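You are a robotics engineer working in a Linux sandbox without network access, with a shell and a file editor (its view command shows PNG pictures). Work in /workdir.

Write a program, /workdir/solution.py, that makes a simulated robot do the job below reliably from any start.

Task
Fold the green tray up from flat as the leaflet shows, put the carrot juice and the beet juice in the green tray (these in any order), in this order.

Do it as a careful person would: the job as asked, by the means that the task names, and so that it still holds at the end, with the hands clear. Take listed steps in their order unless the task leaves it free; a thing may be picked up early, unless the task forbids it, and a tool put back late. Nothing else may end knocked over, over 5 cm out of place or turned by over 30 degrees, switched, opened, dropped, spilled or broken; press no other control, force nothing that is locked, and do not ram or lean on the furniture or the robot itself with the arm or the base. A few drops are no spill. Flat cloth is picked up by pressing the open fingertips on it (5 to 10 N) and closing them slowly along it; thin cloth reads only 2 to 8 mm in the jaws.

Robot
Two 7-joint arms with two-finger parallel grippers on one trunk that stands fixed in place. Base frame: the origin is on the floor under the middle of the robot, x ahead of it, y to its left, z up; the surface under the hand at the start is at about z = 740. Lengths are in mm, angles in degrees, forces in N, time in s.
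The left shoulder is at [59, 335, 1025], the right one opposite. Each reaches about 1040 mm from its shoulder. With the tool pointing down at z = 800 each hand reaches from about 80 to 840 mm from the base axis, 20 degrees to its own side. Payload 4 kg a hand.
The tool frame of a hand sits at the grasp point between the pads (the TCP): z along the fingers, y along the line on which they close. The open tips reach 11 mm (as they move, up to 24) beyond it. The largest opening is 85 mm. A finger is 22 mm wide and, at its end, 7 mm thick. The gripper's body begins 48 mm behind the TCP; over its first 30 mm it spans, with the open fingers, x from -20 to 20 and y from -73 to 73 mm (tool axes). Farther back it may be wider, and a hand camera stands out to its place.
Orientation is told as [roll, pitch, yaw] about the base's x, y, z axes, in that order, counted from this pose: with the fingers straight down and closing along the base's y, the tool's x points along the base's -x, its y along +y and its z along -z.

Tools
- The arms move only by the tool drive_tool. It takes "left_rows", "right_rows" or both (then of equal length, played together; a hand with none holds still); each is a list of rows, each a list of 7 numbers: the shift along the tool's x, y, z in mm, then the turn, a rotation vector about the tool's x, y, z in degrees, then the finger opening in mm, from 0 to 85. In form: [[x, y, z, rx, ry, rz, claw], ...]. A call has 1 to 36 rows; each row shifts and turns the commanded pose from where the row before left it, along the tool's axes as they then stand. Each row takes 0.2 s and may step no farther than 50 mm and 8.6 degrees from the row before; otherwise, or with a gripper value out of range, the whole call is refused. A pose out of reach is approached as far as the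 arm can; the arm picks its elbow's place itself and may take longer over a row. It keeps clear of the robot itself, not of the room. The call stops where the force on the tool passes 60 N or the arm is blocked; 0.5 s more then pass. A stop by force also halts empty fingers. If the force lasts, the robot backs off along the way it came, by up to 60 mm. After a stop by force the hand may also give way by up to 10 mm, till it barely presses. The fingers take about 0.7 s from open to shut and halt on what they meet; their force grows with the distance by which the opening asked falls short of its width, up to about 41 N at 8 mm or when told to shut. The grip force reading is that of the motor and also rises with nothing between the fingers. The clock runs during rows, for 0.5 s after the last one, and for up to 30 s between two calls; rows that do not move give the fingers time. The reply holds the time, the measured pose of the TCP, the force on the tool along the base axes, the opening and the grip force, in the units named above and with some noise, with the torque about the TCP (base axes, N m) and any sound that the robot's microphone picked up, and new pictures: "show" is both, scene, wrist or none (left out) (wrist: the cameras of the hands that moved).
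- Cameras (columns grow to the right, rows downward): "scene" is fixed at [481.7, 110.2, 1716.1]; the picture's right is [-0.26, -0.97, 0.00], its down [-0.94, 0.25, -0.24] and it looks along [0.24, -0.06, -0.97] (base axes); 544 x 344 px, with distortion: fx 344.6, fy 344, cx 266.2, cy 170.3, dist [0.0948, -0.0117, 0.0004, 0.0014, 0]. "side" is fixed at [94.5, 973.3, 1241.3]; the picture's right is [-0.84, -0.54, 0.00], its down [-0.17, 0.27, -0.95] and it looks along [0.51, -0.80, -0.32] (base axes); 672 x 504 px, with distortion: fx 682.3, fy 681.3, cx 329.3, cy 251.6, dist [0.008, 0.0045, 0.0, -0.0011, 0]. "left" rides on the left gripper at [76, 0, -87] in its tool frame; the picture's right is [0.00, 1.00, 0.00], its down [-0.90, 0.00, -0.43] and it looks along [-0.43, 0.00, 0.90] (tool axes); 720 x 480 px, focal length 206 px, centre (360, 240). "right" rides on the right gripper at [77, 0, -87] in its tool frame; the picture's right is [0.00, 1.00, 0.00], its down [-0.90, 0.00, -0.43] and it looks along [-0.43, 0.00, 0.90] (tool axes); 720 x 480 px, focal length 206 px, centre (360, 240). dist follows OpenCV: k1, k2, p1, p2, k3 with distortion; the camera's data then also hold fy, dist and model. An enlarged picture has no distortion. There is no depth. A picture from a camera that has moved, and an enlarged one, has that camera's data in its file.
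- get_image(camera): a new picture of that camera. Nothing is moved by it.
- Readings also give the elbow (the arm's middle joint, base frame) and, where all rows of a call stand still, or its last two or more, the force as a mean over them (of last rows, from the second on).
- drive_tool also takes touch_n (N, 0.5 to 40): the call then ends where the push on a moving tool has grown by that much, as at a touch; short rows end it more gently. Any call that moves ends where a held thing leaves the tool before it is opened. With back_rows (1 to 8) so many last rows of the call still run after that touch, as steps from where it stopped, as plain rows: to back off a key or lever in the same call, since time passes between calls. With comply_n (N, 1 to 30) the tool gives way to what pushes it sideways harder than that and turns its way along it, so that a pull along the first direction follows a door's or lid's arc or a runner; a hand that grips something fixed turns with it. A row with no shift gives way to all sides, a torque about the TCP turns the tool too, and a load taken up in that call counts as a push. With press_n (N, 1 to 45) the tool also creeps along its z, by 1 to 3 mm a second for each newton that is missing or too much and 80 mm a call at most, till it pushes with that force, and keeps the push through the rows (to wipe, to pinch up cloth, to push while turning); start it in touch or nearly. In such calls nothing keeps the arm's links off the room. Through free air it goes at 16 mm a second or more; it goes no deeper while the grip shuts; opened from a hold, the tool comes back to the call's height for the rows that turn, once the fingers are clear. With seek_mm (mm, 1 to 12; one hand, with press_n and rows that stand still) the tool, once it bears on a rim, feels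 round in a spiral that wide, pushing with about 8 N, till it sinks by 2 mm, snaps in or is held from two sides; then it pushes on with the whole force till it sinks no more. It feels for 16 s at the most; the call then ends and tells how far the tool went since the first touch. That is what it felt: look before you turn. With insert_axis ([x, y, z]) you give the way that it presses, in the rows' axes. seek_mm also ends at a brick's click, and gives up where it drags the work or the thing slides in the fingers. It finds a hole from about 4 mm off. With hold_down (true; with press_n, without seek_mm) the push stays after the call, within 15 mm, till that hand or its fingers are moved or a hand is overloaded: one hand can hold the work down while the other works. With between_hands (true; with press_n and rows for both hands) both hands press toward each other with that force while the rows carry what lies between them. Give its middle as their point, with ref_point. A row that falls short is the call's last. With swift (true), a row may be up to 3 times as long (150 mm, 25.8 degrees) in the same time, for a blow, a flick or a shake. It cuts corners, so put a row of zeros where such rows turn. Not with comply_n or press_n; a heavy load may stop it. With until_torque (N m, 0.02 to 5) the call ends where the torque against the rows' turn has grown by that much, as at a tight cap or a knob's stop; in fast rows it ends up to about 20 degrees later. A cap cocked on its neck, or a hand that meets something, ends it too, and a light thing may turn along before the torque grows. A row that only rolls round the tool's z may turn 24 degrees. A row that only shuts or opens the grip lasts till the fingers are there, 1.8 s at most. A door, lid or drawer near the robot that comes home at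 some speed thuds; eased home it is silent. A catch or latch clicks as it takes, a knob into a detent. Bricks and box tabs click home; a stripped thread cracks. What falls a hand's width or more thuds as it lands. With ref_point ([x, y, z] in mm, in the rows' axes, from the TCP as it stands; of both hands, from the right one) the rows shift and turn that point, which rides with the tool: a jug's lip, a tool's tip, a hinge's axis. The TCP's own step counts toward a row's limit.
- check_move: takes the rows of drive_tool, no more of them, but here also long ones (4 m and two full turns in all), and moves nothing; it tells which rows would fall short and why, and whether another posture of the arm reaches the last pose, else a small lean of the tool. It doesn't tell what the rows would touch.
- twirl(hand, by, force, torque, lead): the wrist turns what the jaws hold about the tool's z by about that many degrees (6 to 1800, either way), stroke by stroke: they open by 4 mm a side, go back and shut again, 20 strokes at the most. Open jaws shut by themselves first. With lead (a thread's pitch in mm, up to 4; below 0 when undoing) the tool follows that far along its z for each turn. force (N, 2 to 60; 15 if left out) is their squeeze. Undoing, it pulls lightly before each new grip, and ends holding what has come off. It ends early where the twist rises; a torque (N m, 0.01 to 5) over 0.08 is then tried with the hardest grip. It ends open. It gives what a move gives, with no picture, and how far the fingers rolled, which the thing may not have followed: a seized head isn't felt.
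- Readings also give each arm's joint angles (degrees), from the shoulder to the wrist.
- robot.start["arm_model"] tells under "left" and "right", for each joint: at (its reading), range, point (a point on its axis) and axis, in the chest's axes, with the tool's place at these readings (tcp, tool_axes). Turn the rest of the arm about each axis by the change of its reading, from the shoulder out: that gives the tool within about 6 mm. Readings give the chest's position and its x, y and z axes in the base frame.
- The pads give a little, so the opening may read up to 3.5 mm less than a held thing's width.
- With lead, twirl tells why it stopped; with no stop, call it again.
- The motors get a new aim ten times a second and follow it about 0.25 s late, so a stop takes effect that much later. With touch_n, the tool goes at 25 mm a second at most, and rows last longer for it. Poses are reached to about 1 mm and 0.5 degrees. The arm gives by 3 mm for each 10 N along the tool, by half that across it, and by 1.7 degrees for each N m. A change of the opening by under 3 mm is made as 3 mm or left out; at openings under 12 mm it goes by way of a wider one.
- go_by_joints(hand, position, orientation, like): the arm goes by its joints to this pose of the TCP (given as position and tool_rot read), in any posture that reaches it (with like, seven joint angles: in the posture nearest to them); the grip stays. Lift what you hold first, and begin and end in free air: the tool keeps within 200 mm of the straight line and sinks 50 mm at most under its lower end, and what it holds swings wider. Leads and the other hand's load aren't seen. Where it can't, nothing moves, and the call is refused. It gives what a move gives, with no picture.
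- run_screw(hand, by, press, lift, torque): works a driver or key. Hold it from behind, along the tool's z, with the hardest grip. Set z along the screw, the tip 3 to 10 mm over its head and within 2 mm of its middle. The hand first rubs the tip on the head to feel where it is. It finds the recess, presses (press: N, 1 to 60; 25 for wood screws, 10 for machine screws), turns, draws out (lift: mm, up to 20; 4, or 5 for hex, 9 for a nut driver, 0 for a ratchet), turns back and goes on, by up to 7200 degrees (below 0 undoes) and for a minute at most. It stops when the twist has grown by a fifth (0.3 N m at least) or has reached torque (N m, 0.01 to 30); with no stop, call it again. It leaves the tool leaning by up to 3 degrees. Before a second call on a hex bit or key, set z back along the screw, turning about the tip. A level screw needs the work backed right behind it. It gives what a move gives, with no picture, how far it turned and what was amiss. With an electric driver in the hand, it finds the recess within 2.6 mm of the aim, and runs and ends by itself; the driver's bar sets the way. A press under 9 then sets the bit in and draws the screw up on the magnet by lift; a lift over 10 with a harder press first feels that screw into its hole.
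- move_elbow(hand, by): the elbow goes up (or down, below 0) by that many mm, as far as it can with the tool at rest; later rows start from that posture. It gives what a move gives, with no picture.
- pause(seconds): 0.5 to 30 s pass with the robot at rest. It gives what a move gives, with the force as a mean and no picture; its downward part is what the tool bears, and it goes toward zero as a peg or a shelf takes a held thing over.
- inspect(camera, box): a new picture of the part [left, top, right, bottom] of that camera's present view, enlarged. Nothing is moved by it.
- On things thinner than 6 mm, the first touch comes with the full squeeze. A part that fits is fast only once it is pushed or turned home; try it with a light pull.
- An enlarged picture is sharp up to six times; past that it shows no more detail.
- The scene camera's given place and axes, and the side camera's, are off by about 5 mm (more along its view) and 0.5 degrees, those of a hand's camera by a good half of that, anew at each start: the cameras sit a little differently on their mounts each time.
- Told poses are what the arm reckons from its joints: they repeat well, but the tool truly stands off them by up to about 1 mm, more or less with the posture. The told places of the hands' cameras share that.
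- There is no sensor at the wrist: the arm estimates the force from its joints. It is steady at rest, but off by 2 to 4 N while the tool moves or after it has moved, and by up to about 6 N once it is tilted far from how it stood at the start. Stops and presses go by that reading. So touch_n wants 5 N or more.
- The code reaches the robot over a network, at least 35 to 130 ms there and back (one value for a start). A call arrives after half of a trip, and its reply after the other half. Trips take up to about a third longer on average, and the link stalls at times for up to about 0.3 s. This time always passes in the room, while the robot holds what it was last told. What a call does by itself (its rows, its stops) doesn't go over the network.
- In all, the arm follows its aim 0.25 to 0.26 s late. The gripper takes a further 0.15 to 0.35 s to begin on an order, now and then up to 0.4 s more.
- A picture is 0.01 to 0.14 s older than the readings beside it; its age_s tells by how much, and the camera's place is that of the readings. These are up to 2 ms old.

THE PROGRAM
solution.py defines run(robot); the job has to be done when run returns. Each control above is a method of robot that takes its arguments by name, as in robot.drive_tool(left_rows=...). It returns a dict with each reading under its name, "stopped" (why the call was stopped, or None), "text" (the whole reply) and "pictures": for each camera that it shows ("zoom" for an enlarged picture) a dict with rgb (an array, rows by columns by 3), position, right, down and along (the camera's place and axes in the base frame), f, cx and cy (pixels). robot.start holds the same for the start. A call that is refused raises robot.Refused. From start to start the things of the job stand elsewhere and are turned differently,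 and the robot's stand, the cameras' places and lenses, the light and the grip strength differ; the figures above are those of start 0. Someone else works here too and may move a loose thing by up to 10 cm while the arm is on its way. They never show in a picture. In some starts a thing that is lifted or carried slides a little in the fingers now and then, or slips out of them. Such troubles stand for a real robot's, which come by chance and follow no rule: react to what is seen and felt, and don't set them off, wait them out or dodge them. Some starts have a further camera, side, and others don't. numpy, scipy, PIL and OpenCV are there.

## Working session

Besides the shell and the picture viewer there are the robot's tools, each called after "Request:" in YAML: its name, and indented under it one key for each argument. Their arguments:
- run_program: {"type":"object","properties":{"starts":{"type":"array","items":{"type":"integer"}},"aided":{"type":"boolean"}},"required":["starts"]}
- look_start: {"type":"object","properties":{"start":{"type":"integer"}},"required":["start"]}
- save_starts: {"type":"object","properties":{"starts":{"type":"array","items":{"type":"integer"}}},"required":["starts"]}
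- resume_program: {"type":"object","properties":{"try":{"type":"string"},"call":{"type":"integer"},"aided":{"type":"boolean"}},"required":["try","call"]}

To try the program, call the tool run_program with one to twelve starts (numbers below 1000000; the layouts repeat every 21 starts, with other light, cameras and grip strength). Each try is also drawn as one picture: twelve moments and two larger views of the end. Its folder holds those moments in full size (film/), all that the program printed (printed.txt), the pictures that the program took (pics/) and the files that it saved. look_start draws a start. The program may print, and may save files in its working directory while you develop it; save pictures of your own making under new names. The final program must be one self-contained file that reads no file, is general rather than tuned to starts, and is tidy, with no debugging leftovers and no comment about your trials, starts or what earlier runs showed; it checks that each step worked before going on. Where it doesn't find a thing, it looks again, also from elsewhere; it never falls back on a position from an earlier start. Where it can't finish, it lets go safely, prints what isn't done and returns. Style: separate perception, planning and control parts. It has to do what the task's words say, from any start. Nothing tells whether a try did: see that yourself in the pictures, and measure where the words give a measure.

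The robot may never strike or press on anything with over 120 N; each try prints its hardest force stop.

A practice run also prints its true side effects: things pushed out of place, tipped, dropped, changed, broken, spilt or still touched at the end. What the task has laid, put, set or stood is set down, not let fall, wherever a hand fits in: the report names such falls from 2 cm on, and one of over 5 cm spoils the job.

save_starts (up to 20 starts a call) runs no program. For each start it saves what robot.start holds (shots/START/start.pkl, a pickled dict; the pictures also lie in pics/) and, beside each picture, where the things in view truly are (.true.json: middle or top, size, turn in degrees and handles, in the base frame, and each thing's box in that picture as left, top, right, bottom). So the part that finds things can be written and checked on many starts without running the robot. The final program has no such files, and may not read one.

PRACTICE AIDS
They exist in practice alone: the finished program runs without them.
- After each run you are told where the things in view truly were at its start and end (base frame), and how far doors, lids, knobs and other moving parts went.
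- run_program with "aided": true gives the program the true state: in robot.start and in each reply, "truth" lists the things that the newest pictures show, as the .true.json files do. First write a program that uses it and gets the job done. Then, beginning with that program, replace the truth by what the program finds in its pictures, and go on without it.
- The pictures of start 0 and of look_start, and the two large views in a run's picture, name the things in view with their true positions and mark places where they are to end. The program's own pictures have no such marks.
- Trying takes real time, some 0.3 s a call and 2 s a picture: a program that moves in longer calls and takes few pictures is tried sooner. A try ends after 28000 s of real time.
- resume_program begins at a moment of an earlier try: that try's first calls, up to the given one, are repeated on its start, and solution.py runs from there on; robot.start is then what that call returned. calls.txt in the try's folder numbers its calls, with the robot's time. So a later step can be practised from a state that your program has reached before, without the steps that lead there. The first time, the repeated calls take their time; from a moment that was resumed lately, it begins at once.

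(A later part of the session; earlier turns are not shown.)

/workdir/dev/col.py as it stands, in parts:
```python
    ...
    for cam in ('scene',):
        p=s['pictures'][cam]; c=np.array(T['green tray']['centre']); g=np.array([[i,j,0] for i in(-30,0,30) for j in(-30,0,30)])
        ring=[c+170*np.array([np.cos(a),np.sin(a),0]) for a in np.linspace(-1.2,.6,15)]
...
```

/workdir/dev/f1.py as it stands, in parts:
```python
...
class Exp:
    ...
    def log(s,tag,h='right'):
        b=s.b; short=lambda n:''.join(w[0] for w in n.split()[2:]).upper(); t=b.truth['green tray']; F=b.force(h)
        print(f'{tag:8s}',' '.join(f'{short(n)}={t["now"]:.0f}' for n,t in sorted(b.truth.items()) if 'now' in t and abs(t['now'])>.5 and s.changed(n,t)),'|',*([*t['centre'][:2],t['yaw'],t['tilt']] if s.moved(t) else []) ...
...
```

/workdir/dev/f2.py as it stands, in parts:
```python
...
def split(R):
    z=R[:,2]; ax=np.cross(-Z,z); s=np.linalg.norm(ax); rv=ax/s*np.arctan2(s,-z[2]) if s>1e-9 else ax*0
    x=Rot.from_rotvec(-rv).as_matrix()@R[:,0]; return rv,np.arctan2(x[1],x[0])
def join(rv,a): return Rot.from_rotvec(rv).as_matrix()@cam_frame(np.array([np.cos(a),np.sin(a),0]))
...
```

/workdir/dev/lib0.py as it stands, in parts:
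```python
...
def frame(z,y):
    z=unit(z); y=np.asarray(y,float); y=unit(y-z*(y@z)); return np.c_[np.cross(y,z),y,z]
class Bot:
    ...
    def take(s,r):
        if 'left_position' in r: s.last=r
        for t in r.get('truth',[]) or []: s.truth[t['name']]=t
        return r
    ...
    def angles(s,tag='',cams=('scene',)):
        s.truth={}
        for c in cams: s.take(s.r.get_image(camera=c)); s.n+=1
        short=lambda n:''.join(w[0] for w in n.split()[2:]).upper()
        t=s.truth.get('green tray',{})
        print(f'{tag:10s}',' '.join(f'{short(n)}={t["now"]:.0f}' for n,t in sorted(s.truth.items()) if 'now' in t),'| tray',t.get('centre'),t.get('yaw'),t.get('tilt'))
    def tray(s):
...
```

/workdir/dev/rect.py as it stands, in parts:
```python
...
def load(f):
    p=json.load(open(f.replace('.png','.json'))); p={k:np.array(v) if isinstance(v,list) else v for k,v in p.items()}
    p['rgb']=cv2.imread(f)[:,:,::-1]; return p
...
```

View /workdir/m.png

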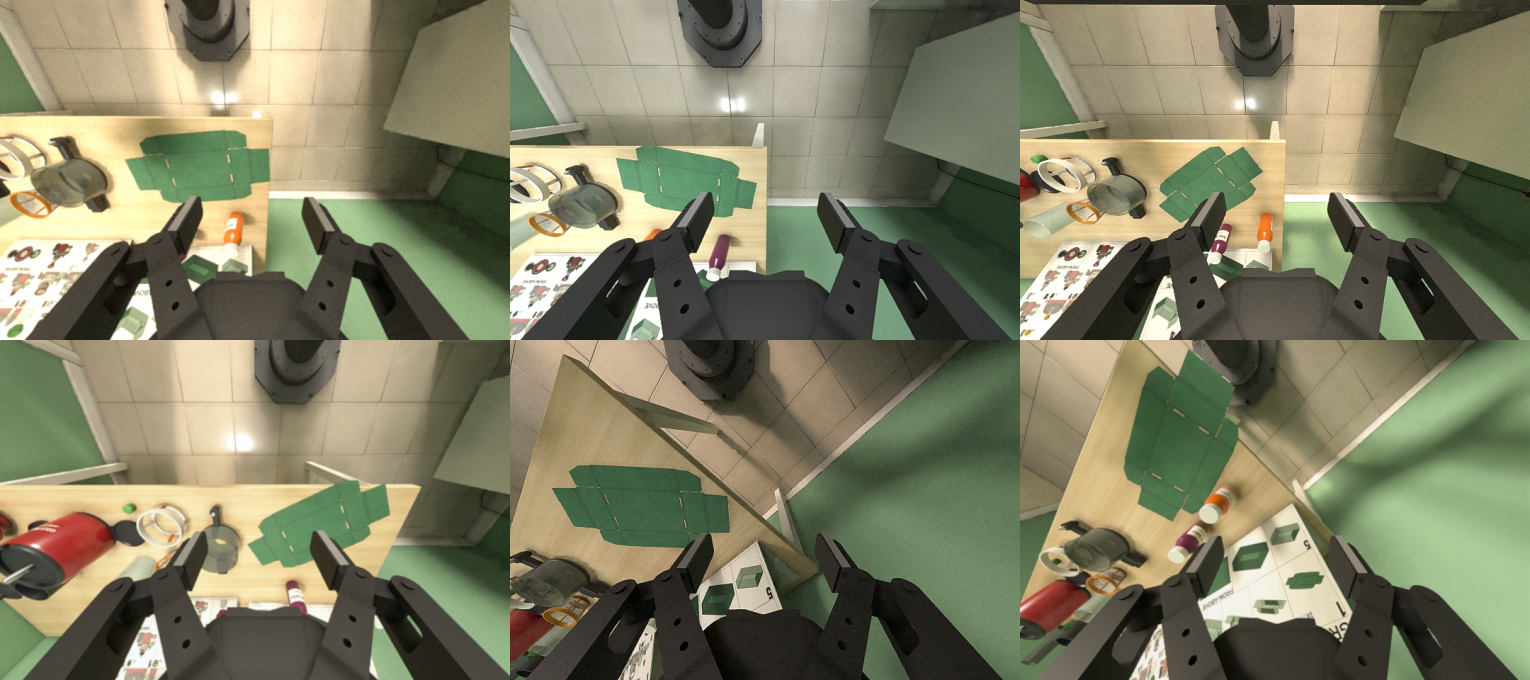

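```bash
mkdir -p /workdir/src; cd /workdir/src; cat > 00_head.py <<'E'
"""Folds the green tray up from its flat blank and stands both juice bottles in it.

One hand presses the tray's floor on the table while the other folds: long walls, ears, then
each end rolled over the ears until its tabs catch.  Every step is checked in the pictures
against a model of the folded card and is repeated where it did not take.

Lengths are in mm, angles in degrees, forces in N.  The tray's own frame has u along its
length towards the robot's right, v across it away from the robot, and z up from the table.
"""
import re
from collections import namedtuple

import cv2
import numpy as np
from scipy.spatial.transform import Rotation

HANDS = ("left", "right")
U, V, Z = np.eye(3)


class GiveUp(Exception):
    """The job cannot be finished."""


# ======================================================================== geometry

def sin(degrees):
    return np.sin(np.radians(degrees))


def cos(degrees):
    return np.cos(np.radians(degrees))


def dot(a, b):
    return (a * b).sum(-1)


def unit(v):
    return v / np.maximum(np.linalg.norm(v, axis=-1, keepdims=True), 1e-9)


def heading(degrees):
    return np.array([cos(degrees), sin(degrees), 0.0])


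def azimuth(v):
    return np.degrees(np.arctan2(v[..., 1], v[..., 0]))


def angle_between(a, b):
    return np.degrees(np.arccos(np.clip(dot(a, b), -1, 1)))


def angle_about(a, b, axis):
    return np.degrees(np.arctan2(dot(np.cross(a, b), axis), dot(a, b)))


def turn(axis, degrees):
    """Rotation matrix, or a stack of them for an array of angles."""
    return Rotation.from_rotvec(np.multiply.outer(np.radians(degrees), unit(axis))).as_matrix()


def grid(*axes):
    return np.stack(np.meshgrid(*axes, indexing="ij"), -1).reshape(-1, len(axes)).astype(float)


def along_outline(polygon, spacing):
    """Evenly spread points on a closed polygon and the direction of the side each lies on."""
    points, directions = [], []
    for a, b in zip(polygon, np.roll(polygon, -1, 0)):
        count = int(round(np.linalg.norm(b - a) / spacing))
        points += [a + (b - a) * (i + 0.5) / count for i in range(count)]
        directions += [unit(b - a)] * count
    return np.reshape(points, (-1, 3)), np.reshape(directions, (-1, 3))


def tool_axes(camera_side, lean_towards=U, lean=0.0):
    """Tool axes with the fingers down, the camera on the given side and the wrist leant over."""
    upright = np.column_stack([camera_side, np.cross(-Z, camera_side), -Z])
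    return turn(np.cross(Z, lean_towards), lean) @ upright


FINGERS_DOWN = tool_axes(-U)


def axes_from_reading(roll_pitch_yaw):
    return Rotation.from_euler("xyz", roll_pitch_yaw, degrees=True).as_matrix() @ FINGERS_DOWN


def reading_from_axes(axes):
    return Rotation.from_matrix(axes @ FINGERS_DOWN.T).as_euler("xyz", degrees=True)


Pose = namedtuple("Pose", "point axes opening")

E
cat > 10_models.py <<'E'

# ======================================================================== models

CARD = 1.6                      # thickness of the card
HALF_LENGTH, HALF_WIDTH = 90.5, 55.7
WALL = 51.5                     # height of a long wall
EAR_CREASE = 88.3
END_FLAP = 106.5                # outer wall, top strip and inner wall, laid flat

Panel = namedtuple("Panel", "parent crease outward outline")


def blank_panels():
    """The panels of the flat blank, parents first, keyed by kind and side."""
    def shape(su, sv, corners):
        return np.array([[su * u, sv * v, 0.0] for u, v in corners])

    def both_halves(corners):
        return corners + [(u, -v) for u, v in reversed(corners)]

    floor = both_halves([(-HALF_LENGTH, HALF_WIDTH), (HALF_LENGTH, HALF_WIDTH)])
    panels = {"floor": Panel(None, None, None, shape(1, 1, floor))}
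    wall = [(-EAR_CREASE, HALF_WIDTH), (-EAR_CREASE, 107.2), (EAR_CREASE, 107.2), (EAR_CREASE, HALF_WIDTH)]
    ear = [(EAR_CREASE, 58.3), (EAR_CREASE, 106), (113, 104.5), (139.4, 90.5), (139.4, 62.3), (135.4, 58.3)]
    for sv in (-1, 1):
        panels["wall", sv] = Panel("floor", sv * HALF_WIDTH * V, sv * V, shape(1, sv, wall))
        for su in (-1, 1):
            panels["ear", su, sv] = Panel(("wall", sv), su * EAR_CREASE * U, su * U, shape(su, sv, ear))
    end = {"outer": [(HALF_LENGTH, 56.5), (142.4, 56.5)],
           "top": [(142.4, 54.5), (146.9, 54.5)],
           "inner": [(146.9, 53.3), (HALF_LENGTH + END_FLAP, 50.5)]}
    for su in (-1, 1):
        parent = "floor"
        for kind, corners in end.items():
            panels[kind, su] = Panel(parent, su * corners[0][0] * U, su * U, shape(su, 1, both_halves(corners)))
            parent = (kind, su)
    return panels


PANELS = blank_panels()
CREASES = [key for key in PANELS if key != "floor"]


class Tray:
    """Where the tray lies and how far each crease is folded."""

    def __init__(self, level, values):
        self.level = level
        self.values = dict.fromkeys(CREASES, 0.0) | values

    def __getitem__(self, key):
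        return self.values[key]

    def changed(self, values):
        return Tray(self.level, self.values | values)

    @property
    def place(self):
        return np.array([self["x"], self["y"], self["yaw"]])

    @property
    def origin(self):
        return np.array([self["x"], self["y"], self.level])

    @property
    def axes(self):
        return turn(Z, self["yaw"])

    def to_base(self, pose):
        return Pose(self.origin + self.axes @ pose.point, self.axes @ pose.axes, pose.opening)

    def panel_frames(self):
        """For each panel the rotation and shift that take its flat outline to the base frame."""
        frames = {"floor": (self.axes, self.origin + CARD / 2 * Z)}
        for key in CREASES:
            panel = PANELS[key]
            axes, shift = frames[panel.parent]
            folded = axes @ turn(np.cross(panel.outward, Z), self[key])
            frames[key] = (folded, shift + (axes - folded) @ panel.crease)
        return frames

    def outlines(self):
        return [PANELS[key].outline @ axes.T + shift for key, (axes, shift) in self.panel_frames().items()]

    def rim(self, spacing=25.0):
        """Points round all panels, in the tray's frame."""
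        points = np.vstack([np.vstack([o, along_outline(o, spacing)[0]]) for o in self.outlines()])
        return (points - self.origin) @ self.axes


BOTTLE_RADIUS, BOTTLE_HEIGHT = 26.0, 132.0
BOTTLE_BODY = ((0, 24.5), (3, 26), (93, 26), (116, 16))     # height, radius
BOTTLE_CAP = ((118, 18), (132, 18))

Bottle = namedtuple("Bottle", "foot axis")


def bottle_rings(bottle, profile):
    side = unit(np.cross(bottle.axis, U if abs(bottle.axis[2]) > 0.7 else Z))
    ring = turn(bottle.axis, np.arange(0, 360, 20)) @ side
    return np.vstack([bottle.foot + height * bottle.axis + radius * ring for height, radius in profile])


PAD_HALF_WIDTH, PAD_THICKNESS = 11.0, 7.0


def finger_reach(opening):
    """How far the fingertips stand beyond the tool's centre: the fingers swing on links."""
    link, shut = 57.15, sin(-6)
    return 24 - link * (np.sqrt(1 - shut ** 2) - np.sqrt(1 - (shut + opening / 2 / link) ** 2))


def tips_at(point, axes, opening):
    """The pose that puts the middle between the fingertips at a point."""
    return Pose(point - finger_reach(opening) * axes[:, 2], axes, opening)


def hand_spheres(pose):
    """Centres and radii of spheres that cover fingers, camera and wrist."""
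    tip, half = finger_reach(pose.opening), pose.opening / 2
    spheres = [(0, 0, -70, 28), (0, 0, -108, 42), (0, 0, -155, 48), (0, 0, -205, 48), (0, 0, -255, 48),
               (0, 0, -305, 52), (84, 0, -98, 27), (55, 0, -114, 13)]
    for side in (-1, 1):
        spheres += [(0, side * (half + 3), tip - 9, 11), (0, side * (half + 4), tip - 28, 12),
                    (0, side * (0.85 * half + 20), tip - 54, 17), (0, side * (46 + 0.22 * half), -60, 20),
                    (62, side * 20, -168, 31)]
    spheres = np.array(spheres, float)
    return pose.point[..., None, :] + spheres[:, :3] @ np.swapaxes(pose.axes, -1, -2), spheres[:, 3]


SHOULDER = np.array([60.0, 333.0, 1025.0])      # of the left arm; the right one is its mirror image
UPPER_ARM, FOREARM, WRIST_TO_TOOL = 421.0, 314.0, 309.5
JOINT_LIMITS = np.array([175, 126, 175, 145, 175, 117, 175.0])
MIRROR = {"left": np.ones(3), "right": np.array([1.0, -1.0, 1.0])}


def arm_posture(hand, pose, swivel):
    """Joint angles for a pose with the elbow swung outwards by swivel, and the reach to spare."""
    mirror = MIRROR[hand]
    y, z = pose.axes[..., 1] * mirror * mirror[1], pose.axes[..., 2] * mirror
    wrist = pose.point * mirror - WRIST_TO_TOOL * z - SHOULDER
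    distance = np.linalg.norm(wrist, axis=-1, keepdims=True)
    line, length = wrist / distance, np.minimum(distance, UPPER_ARM + FOREARM - 0.5)
    ahead = (UPPER_ARM ** 2 - FOREARM ** 2 + length ** 2) / (2 * length)
    up = unit(Z - line * line[..., 2:])
    aside = np.sqrt(np.maximum(UPPER_ARM ** 2 - ahead ** 2, 0))
    elbow = ahead * line + aside * (cos(swivel) * up + sin(swivel) * np.cross(up, line))
    upper, fore = unit(elbow), unit(length * line - elbow)
    axis2, axis4, axis6 = unit(np.cross(Z, upper)), unit(np.cross(upper, fore)), unit(np.cross(fore, z))
    joints = [-azimuth(upper), angle_between(upper, Z), angle_about(axis2, axis4, upper), angle_between(upper, fore),
              angle_about(axis4, axis6, fore), angle_between(fore, z), angle_about(axis6, -y, z)]
    return np.stack(joints, -1), UPPER_ARM + FOREARM - distance[..., 0]


def robot_spheres(reading):
    """Spheres that cover both arms as they stand in a reading."""
    centres, radii = [], []
    for hand in HANDS:
        pose = Pose(np.array(reading[hand + "_position"]), axes_from_reading(reading[hand + "_tool_rot"]),
                    np.clip(reading[hand + "_opening"], 0, 85))
        elbow, wrist = np.array(reading[hand + "_elbow"]), pose.point - WRIST_TO_TOOL * pose.axes[:, 2]
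        arm = np.vstack([np.linspace(wrist, elbow, 8), np.linspace(elbow, SHOULDER * MIRROR[hand], 9)])
        spheres, sizes = hand_spheres(pose)
        centres += [spheres, arm]
        radii += [sizes, np.full(len(arm), 68.0)]
    return np.vstack(centres), np.concatenate(radii)

E
cat > 20_view.py <<'E'

# ======================================================================== perception: pictures

SUBPIXEL = 4        # binary places of the coordinates handed to OpenCV's drawing functions


def fixed_point(pixels):
    return np.round(np.clip(pixels, -9000, 9000) * 2 ** SUBPIXEL).astype(np.int32)


def sample(image, pixels, outside=0.0):
    """Bilinear look-up at an array of pixel positions (rows x columns x 2)."""
    return cv2.remap(image, pixels.astype(np.float32), None, cv2.INTER_LINEAR, borderValue=outside)


class View:
    """One picture with its camera, its colour features and the part that the robot may cover."""

    def __init__(self, camera, picture, reading, mounts):
        self.camera, self.picture, self.mounts = camera, picture, mounts
        self.told_axes = np.column_stack([picture[k] for k in ("right", "down", "along")])
        rgb = picture["rgb"].astype(np.float32)
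        self.shape = rgb.shape[:2]
        self.contrast = rgb[..., 1] - rgb[..., 0]
        self.red, self.green, self.blue = np.moveaxis(np.log(cv2.GaussianBlur(rgb, (0, 0), 0.7) + 5), -1, 0)
        self.covered = self.sphere_mask(*robot_spheres(reading))
        greenness = np.clip((self.green - self.red - 0.11) / 0.14, -1, 1)
        woody = (self.red - self.blue > 0.3) & (self.red > np.log(90))
        self.card = np.where(self.covered & ~woody, np.where(greenness > 0.6, greenness, 0), greenness)

    @property
    def position(self):
        return self.picture["position"] + self.told_axes @ self.mounts[self.camera][:3]

    def project(self, points):
        """Pixel positions and depths of points, with the camera's mounting error taken out."""
        axes = self.told_axes @ Rotation.from_rotvec(self.mounts[self.camera][3:], degrees=True).as_matrix()
        local = (points - self.position) @ axes
        depth = np.maximum(local[..., 2], 5.0)
        x, y = local[..., 0] / depth, local[..., 1] / depth
        if self.picture.get("dist") is not None:
            k1, k2, p1, p2, k3 = self.picture["dist"]
            r2 = np.minimum(x * x + y * y, 2.0)
            gain = 1 + r2 * (k1 + r2 * (k2 + r2 * k3))
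            x, y = (x * gain + 2 * p1 * x * y + p2 * (r2 + 2 * x * x),
                    y * gain + p1 * (r2 + 2 * y * y) + 2 * p2 * x * y)
        column = self.picture["cx"] + self.picture["f"] * x
        row = self.picture["cy"] + self.picture.get("fy", self.picture["f"]) * y
        return np.stack([column, row], -1) - 0.5, local[..., 2]

    def pixels(self, points):
        return self.project(points)[0]

    def sphere_mask(self, centres, radii):
        mask = np.zeros(self.shape, np.uint8)
        for centre, radius in zip(centres, radii + 3):
            ray = centre - self.position
            distance = np.linalg.norm(ray)
            if distance < 1.2 * radius:
                continue
            rim = turn(ray, np.arange(0, 360, 24)) @ unit(np.cross(ray, [0.3, 0.5, 0.1]))
            pixels, depth = self.project(centre + rim * radius / np.sqrt(1 - (radius / distance) ** 2))
            if depth.min() > 5:
                cv2.fillConvexPoly(mask, fixed_point(pixels), 1, shift=SUBPIXEL)
        return mask > 0


def pattern_search(score, start, steps, rounds):
    """Climbs a score one coordinate at a time, halving the steps whenever none helps."""
    best, steps = np.array(start, float), np.array(steps, float)
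    best_score = score(best)
    for _ in range(rounds):
        for _ in range(12):
            before = best_score
            for change in np.vstack([np.diag(steps), -np.diag(steps)]):
                value = score(best + change)
                if value > best_score:
                    best, best_score = best + change, value
            if best_score == before:
                break
        steps = steps / 2
    return best, best_score


class Chart:
    """A square grid of cells on the table's plane."""

    LOW, SIZE = np.array([100.0, -700.0]), np.array([1100.0, 1400.0])

    def __init__(self, level, cell):
        self.cell = cell
        self.shape = tuple((self.SIZE / cell).astype(int))
        cells = grid(np.arange(self.shape[0]), np.arange(self.shape[1])).reshape(*self.shape, 2)
        self.points = np.dstack([self.LOW + cells * cell, np.full(self.shape, level)])

    def cells(self, points):
        """Column and row of points."""
        return ((points[..., :2] - self.LOW) / self.cell)[..., ::-1]

    def lay(self, view, image, outside=0.0):
        pixels, depth = view.project(self.points)
        return np.where(depth > 20, sample(image.astype(np.float32), pixels, outside), outside).astype(np.float32)

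    def read(self, image, points):
        column, row = np.moveaxis(np.round(self.cells(points)).astype(int), -1, 0)
        return image[np.clip(row, 0, self.shape[0] - 1), np.clip(column, 0, self.shape[1] - 1)]

    def draw(self, polygons):
        mask = np.zeros(self.shape, np.uint8)
        for polygon in polygons:
            cv2.fillConvexPoly(mask, fixed_point(self.cells(polygon)), 1, shift=SUBPIXEL)
        return mask


def disc(radius):
    return cv2.getStructuringElement(cv2.MORPH_ELLIPSE, (2 * radius + 1, 2 * radius + 1))

E
cat > 21_tray.py <<'E'

# ======================================================================== perception: the tray

PLACE = ("x", "y", "yaw")
EDGE_SAMPLES = {key: along_outline(panel.outline, 5.0) for key, panel in PANELS.items()}


def facing_frames(view, tray):
    """Panel frames moved to the card's face that looks at the camera."""
    eye, frames = view.position, {}
    for key, (axes, shift) in tray.panel_frames().items():
        frames[key] = (axes, shift + CARD / 2 * np.sign((eye - shift) @ axes[:, 2]) * axes[:, 2])
    return frames


def tray_silhouette(view, tray):
    outlines = [PANELS[key].outline @ axes.T + shift for key, (axes, shift) in facing_frames(view, tray).items()]
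    pixels = fixed_point(view.pixels(np.vstack(outlines)))
    mask = np.zeros(view.shape, np.uint8)
    for polygon in np.split(pixels, np.cumsum([len(o) for o in outlines])[:-1]):
        cv2.fillConvexPoly(mask, polygon, 1, shift=SUBPIXEL)
    return mask


def overlap(views, tray):
    """Green pixels less other pixels inside the tray's silhouette."""
    total = 0.0
    for view in views:
        mask = tray_silhouette(view, tray)
        total += cv2.mean(view.card, mask)[0] * cv2.countNonZero(mask)
    return total


def agreement(views, tray):
    """From -1 to 1: how green the silhouette is and how little green lies right round it."""
    inside, around = [], []
    for view in views:
        mask = tray_silhouette(view, tray)
        inside.append(view.card[(cv2.erode(mask, disc(1)) > 0) & ~view.covered])
        around.append(view.card[(cv2.dilate(mask, disc(6)) > cv2.dilate(mask, disc(2))) & ~view.covered])
    inside, around = np.concatenate(inside), np.concatenate(around)
    return min(inside.mean(), (1 - around.clip(0).mean() * 3)) if min(len(inside), len(around)) > 100 else -1.0


def search_tray(views, tray):
    """Finds the tray, folded as given, anywhere on the table."""
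    chart = Chart(tray.level, 4.0)
    green = sum(chart.lay(view, view.card) for view in views)
    best, half = (-np.inf, None), 58
    middle = chart.points[half, half]
    for yaw in np.arange(tray["yaw"] - 90, tray["yaw"] + 90, 4.0):
        shape = chart.draw(tray.changed({"x": middle[0], "y": middle[1], "yaw": yaw}).outlines())
        shape = shape[:2 * half + 1, :2 * half + 1].astype(np.float32)
        border = cv2.dilate(shape, disc(5)) - shape
        match = cv2.filter2D(green, -1, shape / shape.sum() - border / border.sum(), borderType=cv2.BORDER_CONSTANT)
        _, value, _, (column, row) = cv2.minMaxLoc(match)
        if value > best[0]:
            best = (value, (*chart.points[row, column, :2], yaw))
    return fit_silhouette(views, tray.changed(dict(zip(PLACE, best[1]))), dict.fromkeys(PLACE, 4.0))


def fit_silhouette(views, tray, steps):
    """Adjusts the named values, in steps of the given sizes, till the silhouette fits best."""
    def with_values(values):
        return tray.changed(dict(zip(steps, values)))

    start = [tray[key] for key in steps]
    return with_values(pattern_search(lambda v: overlap(views, with_values(v)), start, list(steps.values()), 3)[0])


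def edge_points(view, tray, nudge=0.0):
    """Pixel positions of the sample points on all panels' edges, moved along the edges by nudge."""
    frames = facing_frames(view, tray)
    return view.pixels(np.vstack([(points + nudge * directions) @ frames[key][0].T + frames[key][1]
                                  for key, (points, directions) in EDGE_SAMPLES.items()]))


def find_edges(view, tray, search):
    """Which edge samples lie on the silhouette, their normals, and where the green really ends."""
    pixels = edge_points(view, tray)
    normals = unit(edge_points(view, tray, 1.0) - pixels)[:, ::-1] * [1, -1]
    offsets = np.arange(-search - 2, search + 2.1, 0.5)
    mask = tray_silhouette(view, tray).astype(np.float32)
    ends = sample(mask, pixels[:, None] + np.array([-2.5, 2.5])[:, None] * normals[:, None])
    normals = normals * np.where(ends[:, :1] >= ends[:, 1:], 1, -1)
    lines = pixels[:, None] + offsets[:, None] * normals[:, None]
    free = sample(view.covered.astype(np.float32), lines, 1.0).max(1) == 0
    card, contrast = sample(view.card, lines), sample(view.contrast, lines)
    drop = card[:, :-8] - card[:, 8:] - 0.02 * np.abs(offsets[4:-4])
    window = drop.argmax(1)[:, None] + np.arange(9)
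    profile = np.take_along_axis(contrast, window, 1)
    green, other = profile[:, :2].mean(1), profile[:, -2:].mean(1)
    share = np.clip((profile - other[:, None]) / np.maximum(green - other, 1)[:, None], 0, 1)
    found = offsets[window[:, 0]] + 0.5 * (share.sum(1) - 0.5)
    keep = free & (np.abs(ends[:, 0] - ends[:, 1]) > 0.9) & (drop.max(1) > 1.0) & (green - other > 8)
    return keep, normals[keep], (pixels + found[:, None] * normals)[keep]


def fit_edges(views, tray, spreads, cameras=()):
    """Least-squares fit of the outline to the green edges.

    spreads names the tray's values to adjust and how far each may be off; the mounts of the
    given cameras are adjusted as well.
    """
    mounts = views[0].mounts
    prior = np.array([tray[key] for key in spreads] + [0.0] * 6 * len(cameras))
    spread = np.array(list(spreads.values()) + [s for camera in cameras for s in mount_spread(camera)])
    values = np.concatenate([prior[:len(spreads)], *[mounts[camera] for camera in cameras]])

    def apply(values):
        mounts.update(zip(cameras, values[len(spreads):].reshape(-1, 6)))
        return tray.changed(dict(zip(spreads, values)))

    for search in (7, 5, 3, 2):
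        edges = [find_edges(view, apply(values), search) for view in views]

        def misses(values):
            state = apply(values)
            return np.concatenate([dot(edge_points(view, state)[keep] - found, normals)
                                   for view, (keep, normals, found) in zip(views, edges)])

        miss = misses(values)
        slopes = np.column_stack([(misses(values + 0.05 * e) - miss) / 0.05 for e in np.eye(len(values))])
        change = np.zeros(len(values))
        for _ in range(4):
            weight = 1 / (1 + ((miss + slopes @ change) / (0.3 * search)) ** 2)
            change = -np.linalg.solve(slopes.T @ (slopes * weight[:, None]) + np.diag(spread ** -2),
                                      slopes.T @ (miss * weight) + (values - prior) / spread ** 2)
        values = values + change
    return apply(values)


def mount_spread(camera):
    """How far a camera may sit from its told place: shift along and turn about its own axes."""
    return (3, 3, 3, 0.3, 0.3, 0.3) if camera in HANDS else (5, 5, 8, 0.5, 0.5, 0.5)

E
cat > 22_table.py <<'E'

# ======================================================================== perception: the table

class Table:
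    """The table's top and what stands on it, from pictures of the scene camera."""

    def __init__(self, views, tray):
        self.chart = chart = Chart(tray.level, 3.0)
        blank = cv2.dilate(chart.draw(tray.outlines()), disc(3))
        beside = cv2.dilate(blank, disc(10)) > blank
        wood, seen = np.zeros(chart.shape, bool), np.zeros(chart.shape, bool)
        for view in views:
            visible = chart.lay(view, view.covered, 1.0) == 0
            wood |= self.wood_in(view, beside & visible)
            seen |= visible
        wood = cv2.morphologyEx(wood.astype(np.uint8), cv2.MORPH_OPEN, disc(3))
        _, labels = cv2.connectedComponents(wood | blank)
        wood[labels != chart.read(labels, tray.origin)] = 0
        self.edges = self.near_edges(wood)
        things = (self.inside(chart.points) > 12) & (wood == 0) & (blank == 0) & (seen | ~self.ring(tray, 260))
        self.set_things(cv2.morphologyEx(things.astype(np.uint8), cv2.MORPH_OPEN, disc(2)))

    def ring(self, tray, radius):
        return np.linalg.norm(self.chart.points - tray.origin, axis=-1) < radius

    def wood_in(self, view, beside):
        """Cells of the colour that prevails beside the blank."""
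        warmth, tint, red = (cv2.GaussianBlur(self.chart.lay(view, image), (0, 0), 1.0) for image in
                             (view.red - view.blue, view.red + view.blue - 2 * view.green, view.red))
        if not beside.any():
            return beside
        usual = np.percentile(warmth[beside], 60)
        slack = np.where(red > np.log(248), 0.2, 0.075)
        return (warmth > usual - slack) & (warmth < usual + 0.25) & (np.abs(tint - np.median(tint[beside])) < 0.12)

    def near_edges(self, wood):
        """Outward normal and offset of the two edges that meet in the corner nearest the robot."""
        chart = self.chart
        outline = max(cv2.findContours(wood, cv2.RETR_EXTERNAL, cv2.CHAIN_APPROX_NONE)[0], key=len)[:, 0]
        points = chart.points[outline[:, 1], outline[:, 0]]

        def edge(direction):
            offsets = points @ heading(direction)
            bins = np.arange(offsets.max() - 150, offsets.max() + 1, 1.5)
            support = (np.abs(offsets - bins[:, None]) < 3).sum(1) - 0.5 * (offsets > bins[:, None] + 6).sum(1)
            return support.max(), heading(direction), bins[support.argmax()]

        front = max(np.arange(150, 240, 1.0), key=lambda a: edge(a)[0] + edge(a - 90)[0])
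        return [edge(front)[1:], edge(front - 90)[1:]]

    def set_things(self, things):
        self.things = things
        outside, inside = (cv2.distanceTransform(m, cv2.DIST_L2, 5) for m in (1 - things, things))
        self.distance = (outside - inside) * self.chart.cell

    def inside(self, points):
        """How far points lie within the table's near edges."""
        return np.minimum(*[offset - points @ normal for normal, offset in self.edges])

E
cat > ../dev/t_scene.py <<'E'
import pickle,json,glob,time,sys
exec(''.join(open(f).read() for f in sorted(glob.glob('/workdir/src/[012]*.py'))))
ims=[]
for n in range(21):
    s=pickle.load(open(f'/workdir/shots/{n}/start.pkl','rb'))
    T={t['name']:t for t in json.load(open(f'/workdir/shots/{n}/pics/000_scene.true.json'))['things']}
    mounts={c:np.zeros(6) for c in('scene','side','left','right')}
    t0=time.time(); v=View('scene',s['pictures']['scene'],s,mounts)
    tr=search_tray([v],Tray(740.,{'x':0,'y':0,'yaw':-90.})); tr=fit_edges([v],tr,dict.fromkeys(PLACE,10.)); t1=time.time()
    tb=Table([v],tr); g=T['green tray']
    print(n,np.round(tr.place-[*g['centre'][:2],g['yaw']],1),round(agreement([v],tr),2),[(round(azimuth(a)),round(o)) for a,o in tb.edges],round(t1-t0,1),round(time.time()-t1,1))
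    im=np.dstack([tb.chart.lay(v,s['pictures']['scene']['rgb'][...,k]) for k in(2,1,0)])
    im[tb.things>0]=im[tb.things>0]*.5+[0,0,127]; im[np.abs(tb.inside(tb.chart.points))<3]=(255,0,0)
    im=im[::-1,::-1][30:330,70:400].astype(np.uint8).copy(); cv2.putText(im,str(n),(3,20),0,.7,(0,255,255),2); ims.append(cv2.resize(im,(260,236),interpolation=cv2.INTER_AREA))
ims+=[ims[0]*0]*3
cv2.imwrite('/workdir/m.png',np.vstack([np.hstack(ims[i:i+6]) for i in range(0,24,6)]))
E
cd ..; python dev/t_scene.py
```

```text
0 [-9.1 -4.7 -0.5] 0.97 [(179, -475), (89, 306)] 0.3 0.1
1 [ 3.6  3.1 -0.4] 0.97 [(180, -488), (90, 148)] 0.3 0.1
2 [ 3.4 -3.5  0.3] 0.98 [(-136, -241), (134, -194)] 0.3 0.1
3 [   2.5    2.4 -180.2] 0.94 [(179, -589), (89, 314)] 0.3 0.1
4 [-4.7 -2.9 -0.5] 0.94 [(-137, -402), (133, -185)] 0.3 0.1
5 [-7.6  1.8  0.1] 0.95 [(179, -478), (89, 314)] 0.3 0.1
6 [ 5.1 15.4  0.2] 0.96 [(180, -488), (90, 313)] 0.3 0.1
7 [-7.4  0.6 -0.3] 0.96 [(-134, -334), (136, -206)] 0.3 0.1
8 [-12.6  -3.4   0.5] 0.95 [(179, -462), (89, 261)] 0.3 0.1
9 [ 3.9  1.9 -0.1] 0.95 [(180, -534), (90, 250)] 0.3 0.1
10 [5.1 5.5 0.5] 0.97 [(179, -533), (89, 216)] 0.3 0.1
11 [ 4.1 10.6 -0.1] 0.96 [(180, -488), (90, 208)] 0.3 0.1
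12 [-8.5 -6.  -0.6] 0.93 [(-136, -131), (134, -194)] 0.3 0.1
13 [-0.2 -3.9 -0. ] 0.98 [(179, -591), (89, 155)] 0.3 0.1
14 [ 9.3 -1.  -0.1] 0.66 [(-179, -493), (91, 139)] 0.3 0.1
15 [-7.2 -0.1 -0.9] 0.97 [(178, -713), (88, 174)] 0.3 0.1
16 [   3.3   -4.  -180.8] 0.97 [(-135, -262), (135, -165)] 0.3 0.1
17 [10.8 -5.5 -0.2] 0.98 [(176, -716), (86, 98)] 0.3 0.1
18 [-7.   1.1  0. ] 0.94 [(180, -476), (90, 247)] 0.3 0.1
19 [  -0.   -6. -180.] 0.97 [(179, -523), (89, 260)] 0.3 0.1
20 [  -7.8   -1.5 -180.3] 0.98 [(180, -480), (90, 295)] 0.3 0.1
```

View /workdir/m.png

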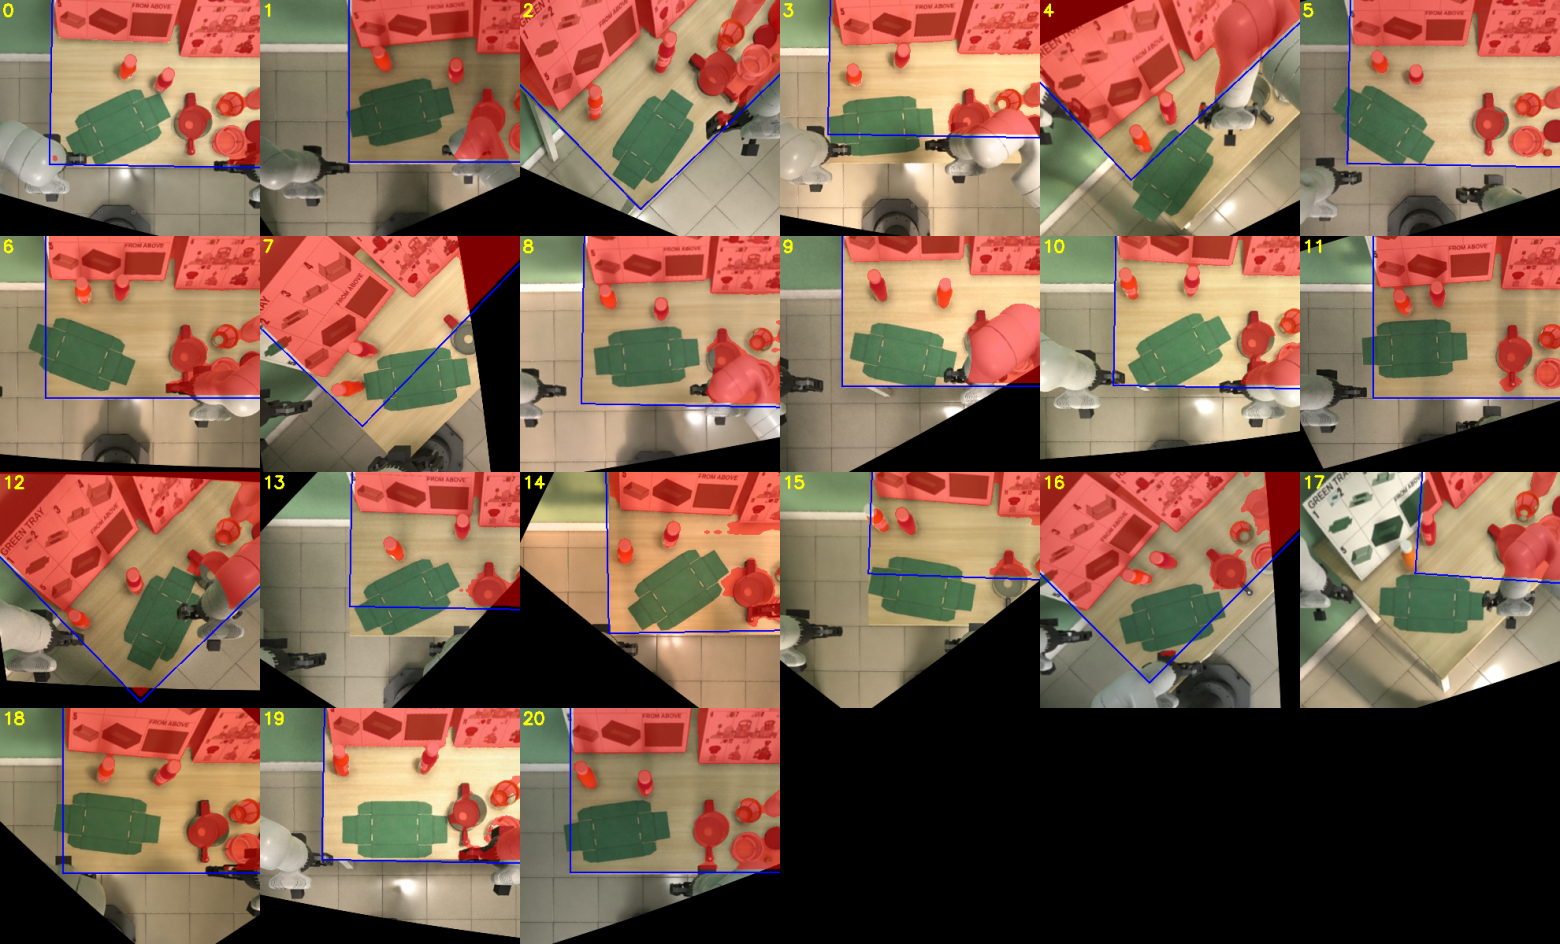

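```bash
cd /workdir/src; python - <<'E'
s=open('20_view.py').read()
a=s.index('class View:'); b=s.index('    def pixels(self')
s=s[:a]+'''class Camera:
    """What has been learnt about one camera: its mounting error and its colour cast."""

    def __init__(self, name):
        self.name = name
        self.mount = np.zeros(6)    # shift along and turn about the camera's own axes
        self.mount_spread = (3, 3, 3, 0.3, 0.3, 0.3) if name in HANDS else (5, 5, 8, 0.5, 0.5, 0.5)
        self.cast = np.zeros(3)     # added to the logarithms of red, green and blue


class View:
    """One picture with its camera, its colour features and the part that the robot may cover."""

    def __init__(self, camera, picture, reading):
        self.camera, self.picture = camera, picture
        self.told_axes = np.column_stack([picture[k] for k in ("right", "down", "along")])
        rgb = picture["rgb"].astype(np.float32)
        self.shape = rgb.shape[:2]
        self.contrast = rgb[..., 1] - rgb[..., 0]
        self.logs = np.log(cv2.GaussianBlur(rgb, (0, 0), 0.7) + 5)
        self.covered = self.sphere_mask(*robot_spheres(reading))
        self.classify()

    def classify(self):
        """Rates each pixel from -1 (not the card) to 1 (the card); 0 where the robot hides it."""
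        self.red, self.green, self.blue = np.moveaxis(self.logs + self.camera.cast.astype(np.float32), -1, 0)
        greenness = np.clip((self.green - self.red - 0.11) / 0.14, -1, 1)
        self.woody = (self.red - self.blue > 0.3) & (self.red > np.log(90))
        self.card = np.where(self.covered & ~self.woody, np.where(greenness > 0.6, greenness, 0), greenness)

    @property
    def position(self):
        return self.picture["position"] + self.told_axes @ self.camera.mount[:3]

    def project(self, points):
        """Pixel positions and depths of points, with the camera's mounting error taken out."""
        axes = self.told_axes @ Rotation.from_rotvec(self.camera.mount[3:], degrees=True).as_matrix()
        local = (points - self.position) @ axes
        depth = np.maximum(local[..., 2], 5.0)
        x, y = local[..., 0] / depth, local[..., 1] / depth
        if self.picture.get("dist") is not None:
            k1, k2, p1, p2, k3 = self.picture["dist"]
            r2 = np.minimum(x * x + y * y, 2.0)
            gain = 1 + r2 * (k1 + r2 * (k2 + r2 * k3))
            x, y = (x * gain + 2 * p1 * x * y + p2 * (r2 + 2 * x * x),
                    y * gain + p1 * (r2 + 2 * y * y) + 2 * p2 * x * y)
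        column = self.picture["cx"] + self.picture["f"] * x
        row = self.picture["cy"] + self.picture.get("fy", self.picture["f"]) * y
        return np.stack([column, row], -1) - 0.5, local[..., 2]

'''+s[b:]
open('20_view.py','w').write(s)
s=open('21_tray.py').read()
s=s.replace("    mounts = views[0].mounts\n","").replace("for s in mount_spread(camera)]","for s in camera.mount_spread]").replace("*[mounts[camera] for camera in cameras]","*[camera.mount for camera in cameras]")
s=s.replace("        mounts.update(zip(cameras, values[len(spreads):].reshape(-1, 6)))\n","        for camera, mount in zip(cameras, values[len(spreads):].reshape(-1, 6)):\n            camera.mount = mount\n")
s=s[:s.index("def mount_spread")]+'''def balance_colours(view, tray):
    """Learns a camera's colour cast from the green of the card."""
    inside = (cv2.erode(tray_silhouette(view, tray), disc(2)) > 0) & ~view.covered & (view.card > -0.5)
    if inside.sum() > 300:
        red, green, blue = np.median(view.logs[inside], 0)
        view.camera.cast = np.clip([green - red - CARD_GREEN[0], 0, green - blue - CARD_GREEN[1]], -0.25, 0.25)
        view.classify()

'''
s=s.replace('PLACE = ("x", "y", "yaw")\n','PLACE = ("x", "y", "yaw")\nCARD_GREEN = (0.40, 0.36)       # log ratios of green to red and to blue in neutral light\n')
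s=s.replace('''    return fit_silhouette(views, tray.changed(dict(zip(PLACE, best[1]))), dict.fromkeys(PLACE, 4.0))''','''    return fit_silhouette(views, tray.changed(dict(zip(PLACE, best[1]))), dict.fromkeys(PLACE, 4.0))''')
open('21_tray.py','w').write(s)
s=open('22_table.py').read()
s=s.replace('''        outline = max(cv2.findContours(wood, cv2.RETR_EXTERNAL, cv2.CHAIN_APPROX_NONE)[0], key=len)[:, 0]
        points = chart.points[outline[:, 1], outline[:, 0]]
''','''        points = chart.points[wood > cv2.erode(wood, disc(1))]
''')
open('22_table.py','w').write(s)
E
cat > 23_bottle.py <<'E'

# ======================================================================== perception: the bottles

JUICES = ("carrot", "beet")


def ramp(values, start, end):
    return np.clip((values - start) / (end - start), 0, 1)


class BottleView:
    """How well each pixel of a view suits the body and the cap of one juice bottle."""

    def __init__(self, view, juice):
        self.view = view
        redness, yellowness = view.red - view.green, view.green - view.blue
        hue = ramp(yellowness, 0.45, 0.65) if juice == "carrot" else ramp(yellowness, 0.2, 0.0)
        self.juice = ramp(redness, 0.3, 0.48) * hue
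        white = ramp(view.red - view.blue, 0.34, 0.22) * ramp(np.abs(redness), 0.2, 0.1) * ramp(view.green, 4.3, 4.7)
        known = ~view.covered | view.woody | (self.juice > 0.5)
        self.body = (2 * self.juice + 1.2 * white - 1) * known
        self.cap = (2 * white - 1) * known

    def masks(self, bottle):
        """The picture's part round a bottle, with the bottle's body and cap drawn in it."""
        hulls = []
        for profile in (BOTTLE_BODY, BOTTLE_CAP):
            pixels, depth = self.view.project(bottle_rings(bottle, profile))
            hulls.append(pixels if depth.min() > 20 else np.full_like(pixels, -99))
        size = np.array(self.view.shape[::-1])
        low = np.clip(np.vstack(hulls).min(0) - 8, 0, size - 1).astype(int)
        high = np.clip(np.vstack(hulls).max(0) + 8, low + 1, size).astype(int)
        drawing = np.zeros((high - low)[::-1], np.uint8)
        for label, hull in enumerate(hulls, 1):
            cv2.fillConvexPoly(drawing, cv2.convexHull(fixed_point(hull - low)), label, shift=SUBPIXEL)
        return np.s_[low[1]:high[1], low[0]:high[0]], drawing

    def overlap(self, bottle):
        part, drawing = self.masks(bottle)
        return self.body[part][drawing == 1].sum() + self.cap[part][drawing == 2].sum()

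    def likeness(self, bottle):
        """From -1 to 1: juice in the body, a white cap, and no juice right round them."""
        part, drawing = self.masks(bottle)
        body, cap = drawing == 1, drawing == 2
        around = (cv2.dilate(drawing, disc(5)) > 0) & (cv2.dilate(drawing, disc(2)) == 0)
        if min(body.sum(), cap.sum(), around.sum()) < 10:
            return 0.0
        juice = self.juice[part]
        return (min(0.5 * (self.body[part][body].mean() + self.cap[part][cap].mean()), 4 * juice[body].mean())
                - 2 * juice[around].mean())


def standing(level, x, y):
    return Bottle(np.array([x, y, level]), Z)


def lying(level, x, y, direction):
    return Bottle(np.array([x, y, level + BOTTLE_RADIUS]) - heading(direction) * BOTTLE_HEIGHT / 2, heading(direction))


def bottle_middle(bottle):
    return bottle.foot + bottle.axis * BOTTLE_HEIGHT / 2


def fit_bottle(sights, bottle, step=8.0):
    """Moves a standing or lying bottle till it fits the pictures best."""
    middle = bottle_middle(bottle)
    if bottle.axis[2] > 0.7:
        def build(values):
            return standing(bottle.foot[2], *values)
        start = middle[:2]
    else:
        def build(values):
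            return lying(middle[2] - BOTTLE_RADIUS, *values)
        start = [*middle[:2], azimuth(bottle.axis)]
    best, _ = pattern_search(lambda v: sum(s.overlap(build(v)) for s in sights), start, [step] * len(start), 4)
    return build(best)


def search_bottle(sight, table, upright=True):
    """The likeliest bottle among all patches of the juice's colour on the table, with its likeness."""
    chart, level = table.chart, table.chart.points[0, 0, 2]
    raised = Chart(level + (70 if upright else 35), chart.cell)
    patches = (raised.lay(sight.view, sight.juice) > 0.5) & (table.inside(chart.points) > -10)
    _, _, sizes, centres = cv2.connectedComponentsWithStats(cv2.dilate(patches.astype(np.uint8), disc(3)))
    found = [(-1.0, None)]
    for size, (column, row) in zip(sizes[1:, cv2.CC_STAT_AREA], centres[1:]):
        if not 400 < size * chart.cell ** 2 < 16000:
            continue
        x, y, _ = chart.points[int(row), int(column)]
        if upright:
            guesses = [standing(level, x + dx, y + dy) for dx, dy in grid([-15, 0, 15], [-15, 0, 15])]
        else:
            guesses = [lying(level, *(np.array([x, y]) + shift * heading(a)[:2]), a)
                       for a, shift in grid(np.arange(0, 360, 15), [-20, 10, 40])]
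        bottle = fit_bottle([sight], max(guesses, key=sight.overlap))
        found.append((sight.likeness(bottle), bottle))
    return max(found, key=lambda pair: pair[0])

E
cat > ../dev/t_scene.py <<'E'
import pickle,json,glob,time,sys
exec(''.join(open(f).read() for f in sorted(glob.glob('/workdir/src/[012]*.py'))))
ims=[]
for n in range(21):
    s=pickle.load(open(f'/workdir/shots/{n}/start.pkl','rb'))
    T={t['name']:t for t in json.load(open(f'/workdir/shots/{n}/pics/000_scene.true.json'))['things']}
    v=View(Camera('scene'),s['pictures']['scene'],s)
    tr=search_tray([v],Tray(740.,{'x':0,'y':0,'yaw':-90.})); balance_colours(v,tr); tr=fit_edges([v],tr,dict.fromkeys(PLACE,10.)); t1=time.time()
    tb=Table([v],tr); g=T['green tray']; e=tr.place[:2]-g['centre'][:2]
    out=''
    for j in JUICES:
        sg=BottleView(v,j); l,b=search_bottle(sg,tb); l2,b2=search_bottle(sg,tb,False)
        out+=f' {j} {l:.2f} {np.round(b.foot[:2]-T[j+" juice"]["centre"][:2]-e)} lie {l2:.2f} {np.linalg.norm(bottle_middle(b2)[:2]-b.foot[:2]):.0f}'
    print(n,round(agreement([v],tr),2),[(round(azimuth(a)),round(o)) for a,o in tb.edges],out,round(time.time()-t1,1))
    im=np.dstack([tb.chart.lay(v,s['pictures']['scene']['rgb'][...,k]) for k in(2,1,0)])
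    im[tb.things>0]=im[tb.things>0]*.5+[0,0,127]; im[np.abs(tb.inside(tb.chart.points))<3]=(255,0,0)
    im=im[::-1,::-1][30:360,70:400].astype(np.uint8).copy(); cv2.putText(im,str(n),(3,20),0,.7,(0,255,255),2); ims.append(cv2.resize(im,(220,220),interpolation=cv2.INTER_AREA))
cv2.imwrite('/workdir/m.png',np.vstack([np.hstack(ims[i:i+7]) for i in range(0,21,7)]))
E
cd ..; python dev/t_scene.py
```

```text
0 0.96 [(179, -475), (89, 306)]  carrot 0.26 [ 3. -1.] lie 0.18 13 beet 0.33 [ 4. -1.] lie 0.23 11 0.4
1 0.97 [(180, -488), (90, 148)]  carrot 0.55 [7. 5.] lie 0.56 49 beet 0.39 [ 1. -3.] lie 0.14 17 0.4
2 0.98 [(-136, -241), (134, -194)]  carrot 0.34 [ 3. -0.] lie 0.42 68 beet 0.35 [ 3. -1.] lie 0.33 32 0.5
3 0.98 [(179, -482), (89, 314)]  carrot 0.29 [-1. -1.] lie 0.17 16 beet 0.36 [34. -5.] lie 0.13 38 0.3
4 0.96 [(-135, -129), (135, -203)]  carrot 0.46 [3. 1.] lie 0.29 6 beet 0.45 [ 1. -2.] lie 0.21 57 0.2
5 0.96 [(180, -474), (90, 301)]  carrot 0.28 [ 0. -0.] lie 0.36 66 beet 0.26 [ 0. -1.] lie 0.12 23 0.4
6 0.98 [(180, -488), (90, 313)]  carrot 0.58 [33.  6.] lie 0.58 44 beet 0.46 [26.  1.] lie 0.28 391 0.4
7 0.98 [(-135, -127), (135, -197)]  carrot 0.47 [-1.  4.] lie 0.23 71 beet 0.48 [ 5. 41.] lie 0.41 46 0.2
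8 0.97 [(179, -462), (89, 261)]  carrot 0.41 [10.  6.] lie 0.52 44 beet 0.25 [2. 3.] lie 0.21 419 0.3
9 0.97 [(180, -530), (90, 250)]  carrot 0.46 [5. 1.] lie 0.26 4 beet 0.33 [0. 3.] lie 0.35 80 0.3
10 0.97 [(179, -533), (89, 216)]  carrot 0.31 [-0.  1.] lie 0.40 56 beet 0.41 [-0. -0.] lie 0.43 65 0.4
11 0.98 [(180, -488), (90, 208)]  carrot 0.39 [ 1. -1.] lie 0.40 72 beet 0.46 [16.  0.] lie 0.42 421 0.5
12 0.96 [(-136, -131), (134, -194)]  carrot 0.39 [2. 2.] lie 0.34 59 beet 0.41 [ 1. -0.] lie 0.19 17 0.5
13 0.98 [(179, -484), (89, 155)]  carrot 0.40 [2. 2.] lie -0.06 3 beet 0.47 [19. -3.] lie 0.04 241 0.3
14 0.98 [(180, -492), (90, 154)]  carrot 0.42 [ 2. -1.] lie 0.16 15 beet 0.41 [ 0. -3.] lie 0.30 61 0.4
15 0.97 [(179, -526), (89, 160)]  carrot 0.27 [13. 15.] lie 0.53 60 beet 0.40 [ 2. -3.] lie 0.36 70 0.3
16 0.96 [(-135, -184), (135, -165)]  carrot 0.24 [1. 2.] lie 0.35 62 beet 0.35 [157. -27.] lie 0.34 206 0.3
17 0.97 [(-135, -173), (135, -234)]  carrot 0.49 [20.  7.] lie 0.52 33 beet 0.33 [7. 2.] lie 0.16 223 0.3
18 0.98 [(180, -476), (90, 247)]  carrot 0.38 [3. 0.] lie 0.38 53 beet 0.37 [ 5. -3.] lie 0.16 231 0.5
19 0.98 [(179, -520), (89, 260)]  carrot 0.52 [38.  8.] lie 0.54 37 beet 0.41 [19. -9.] lie 0.13 47 0.3
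20 0.96 [(180, -480), (90, 295)]  carrot 0.50 [2. 0.] lie 0.42 60 beet 0.38 [ 138. -232.] lie 0.48 200 0.5
```

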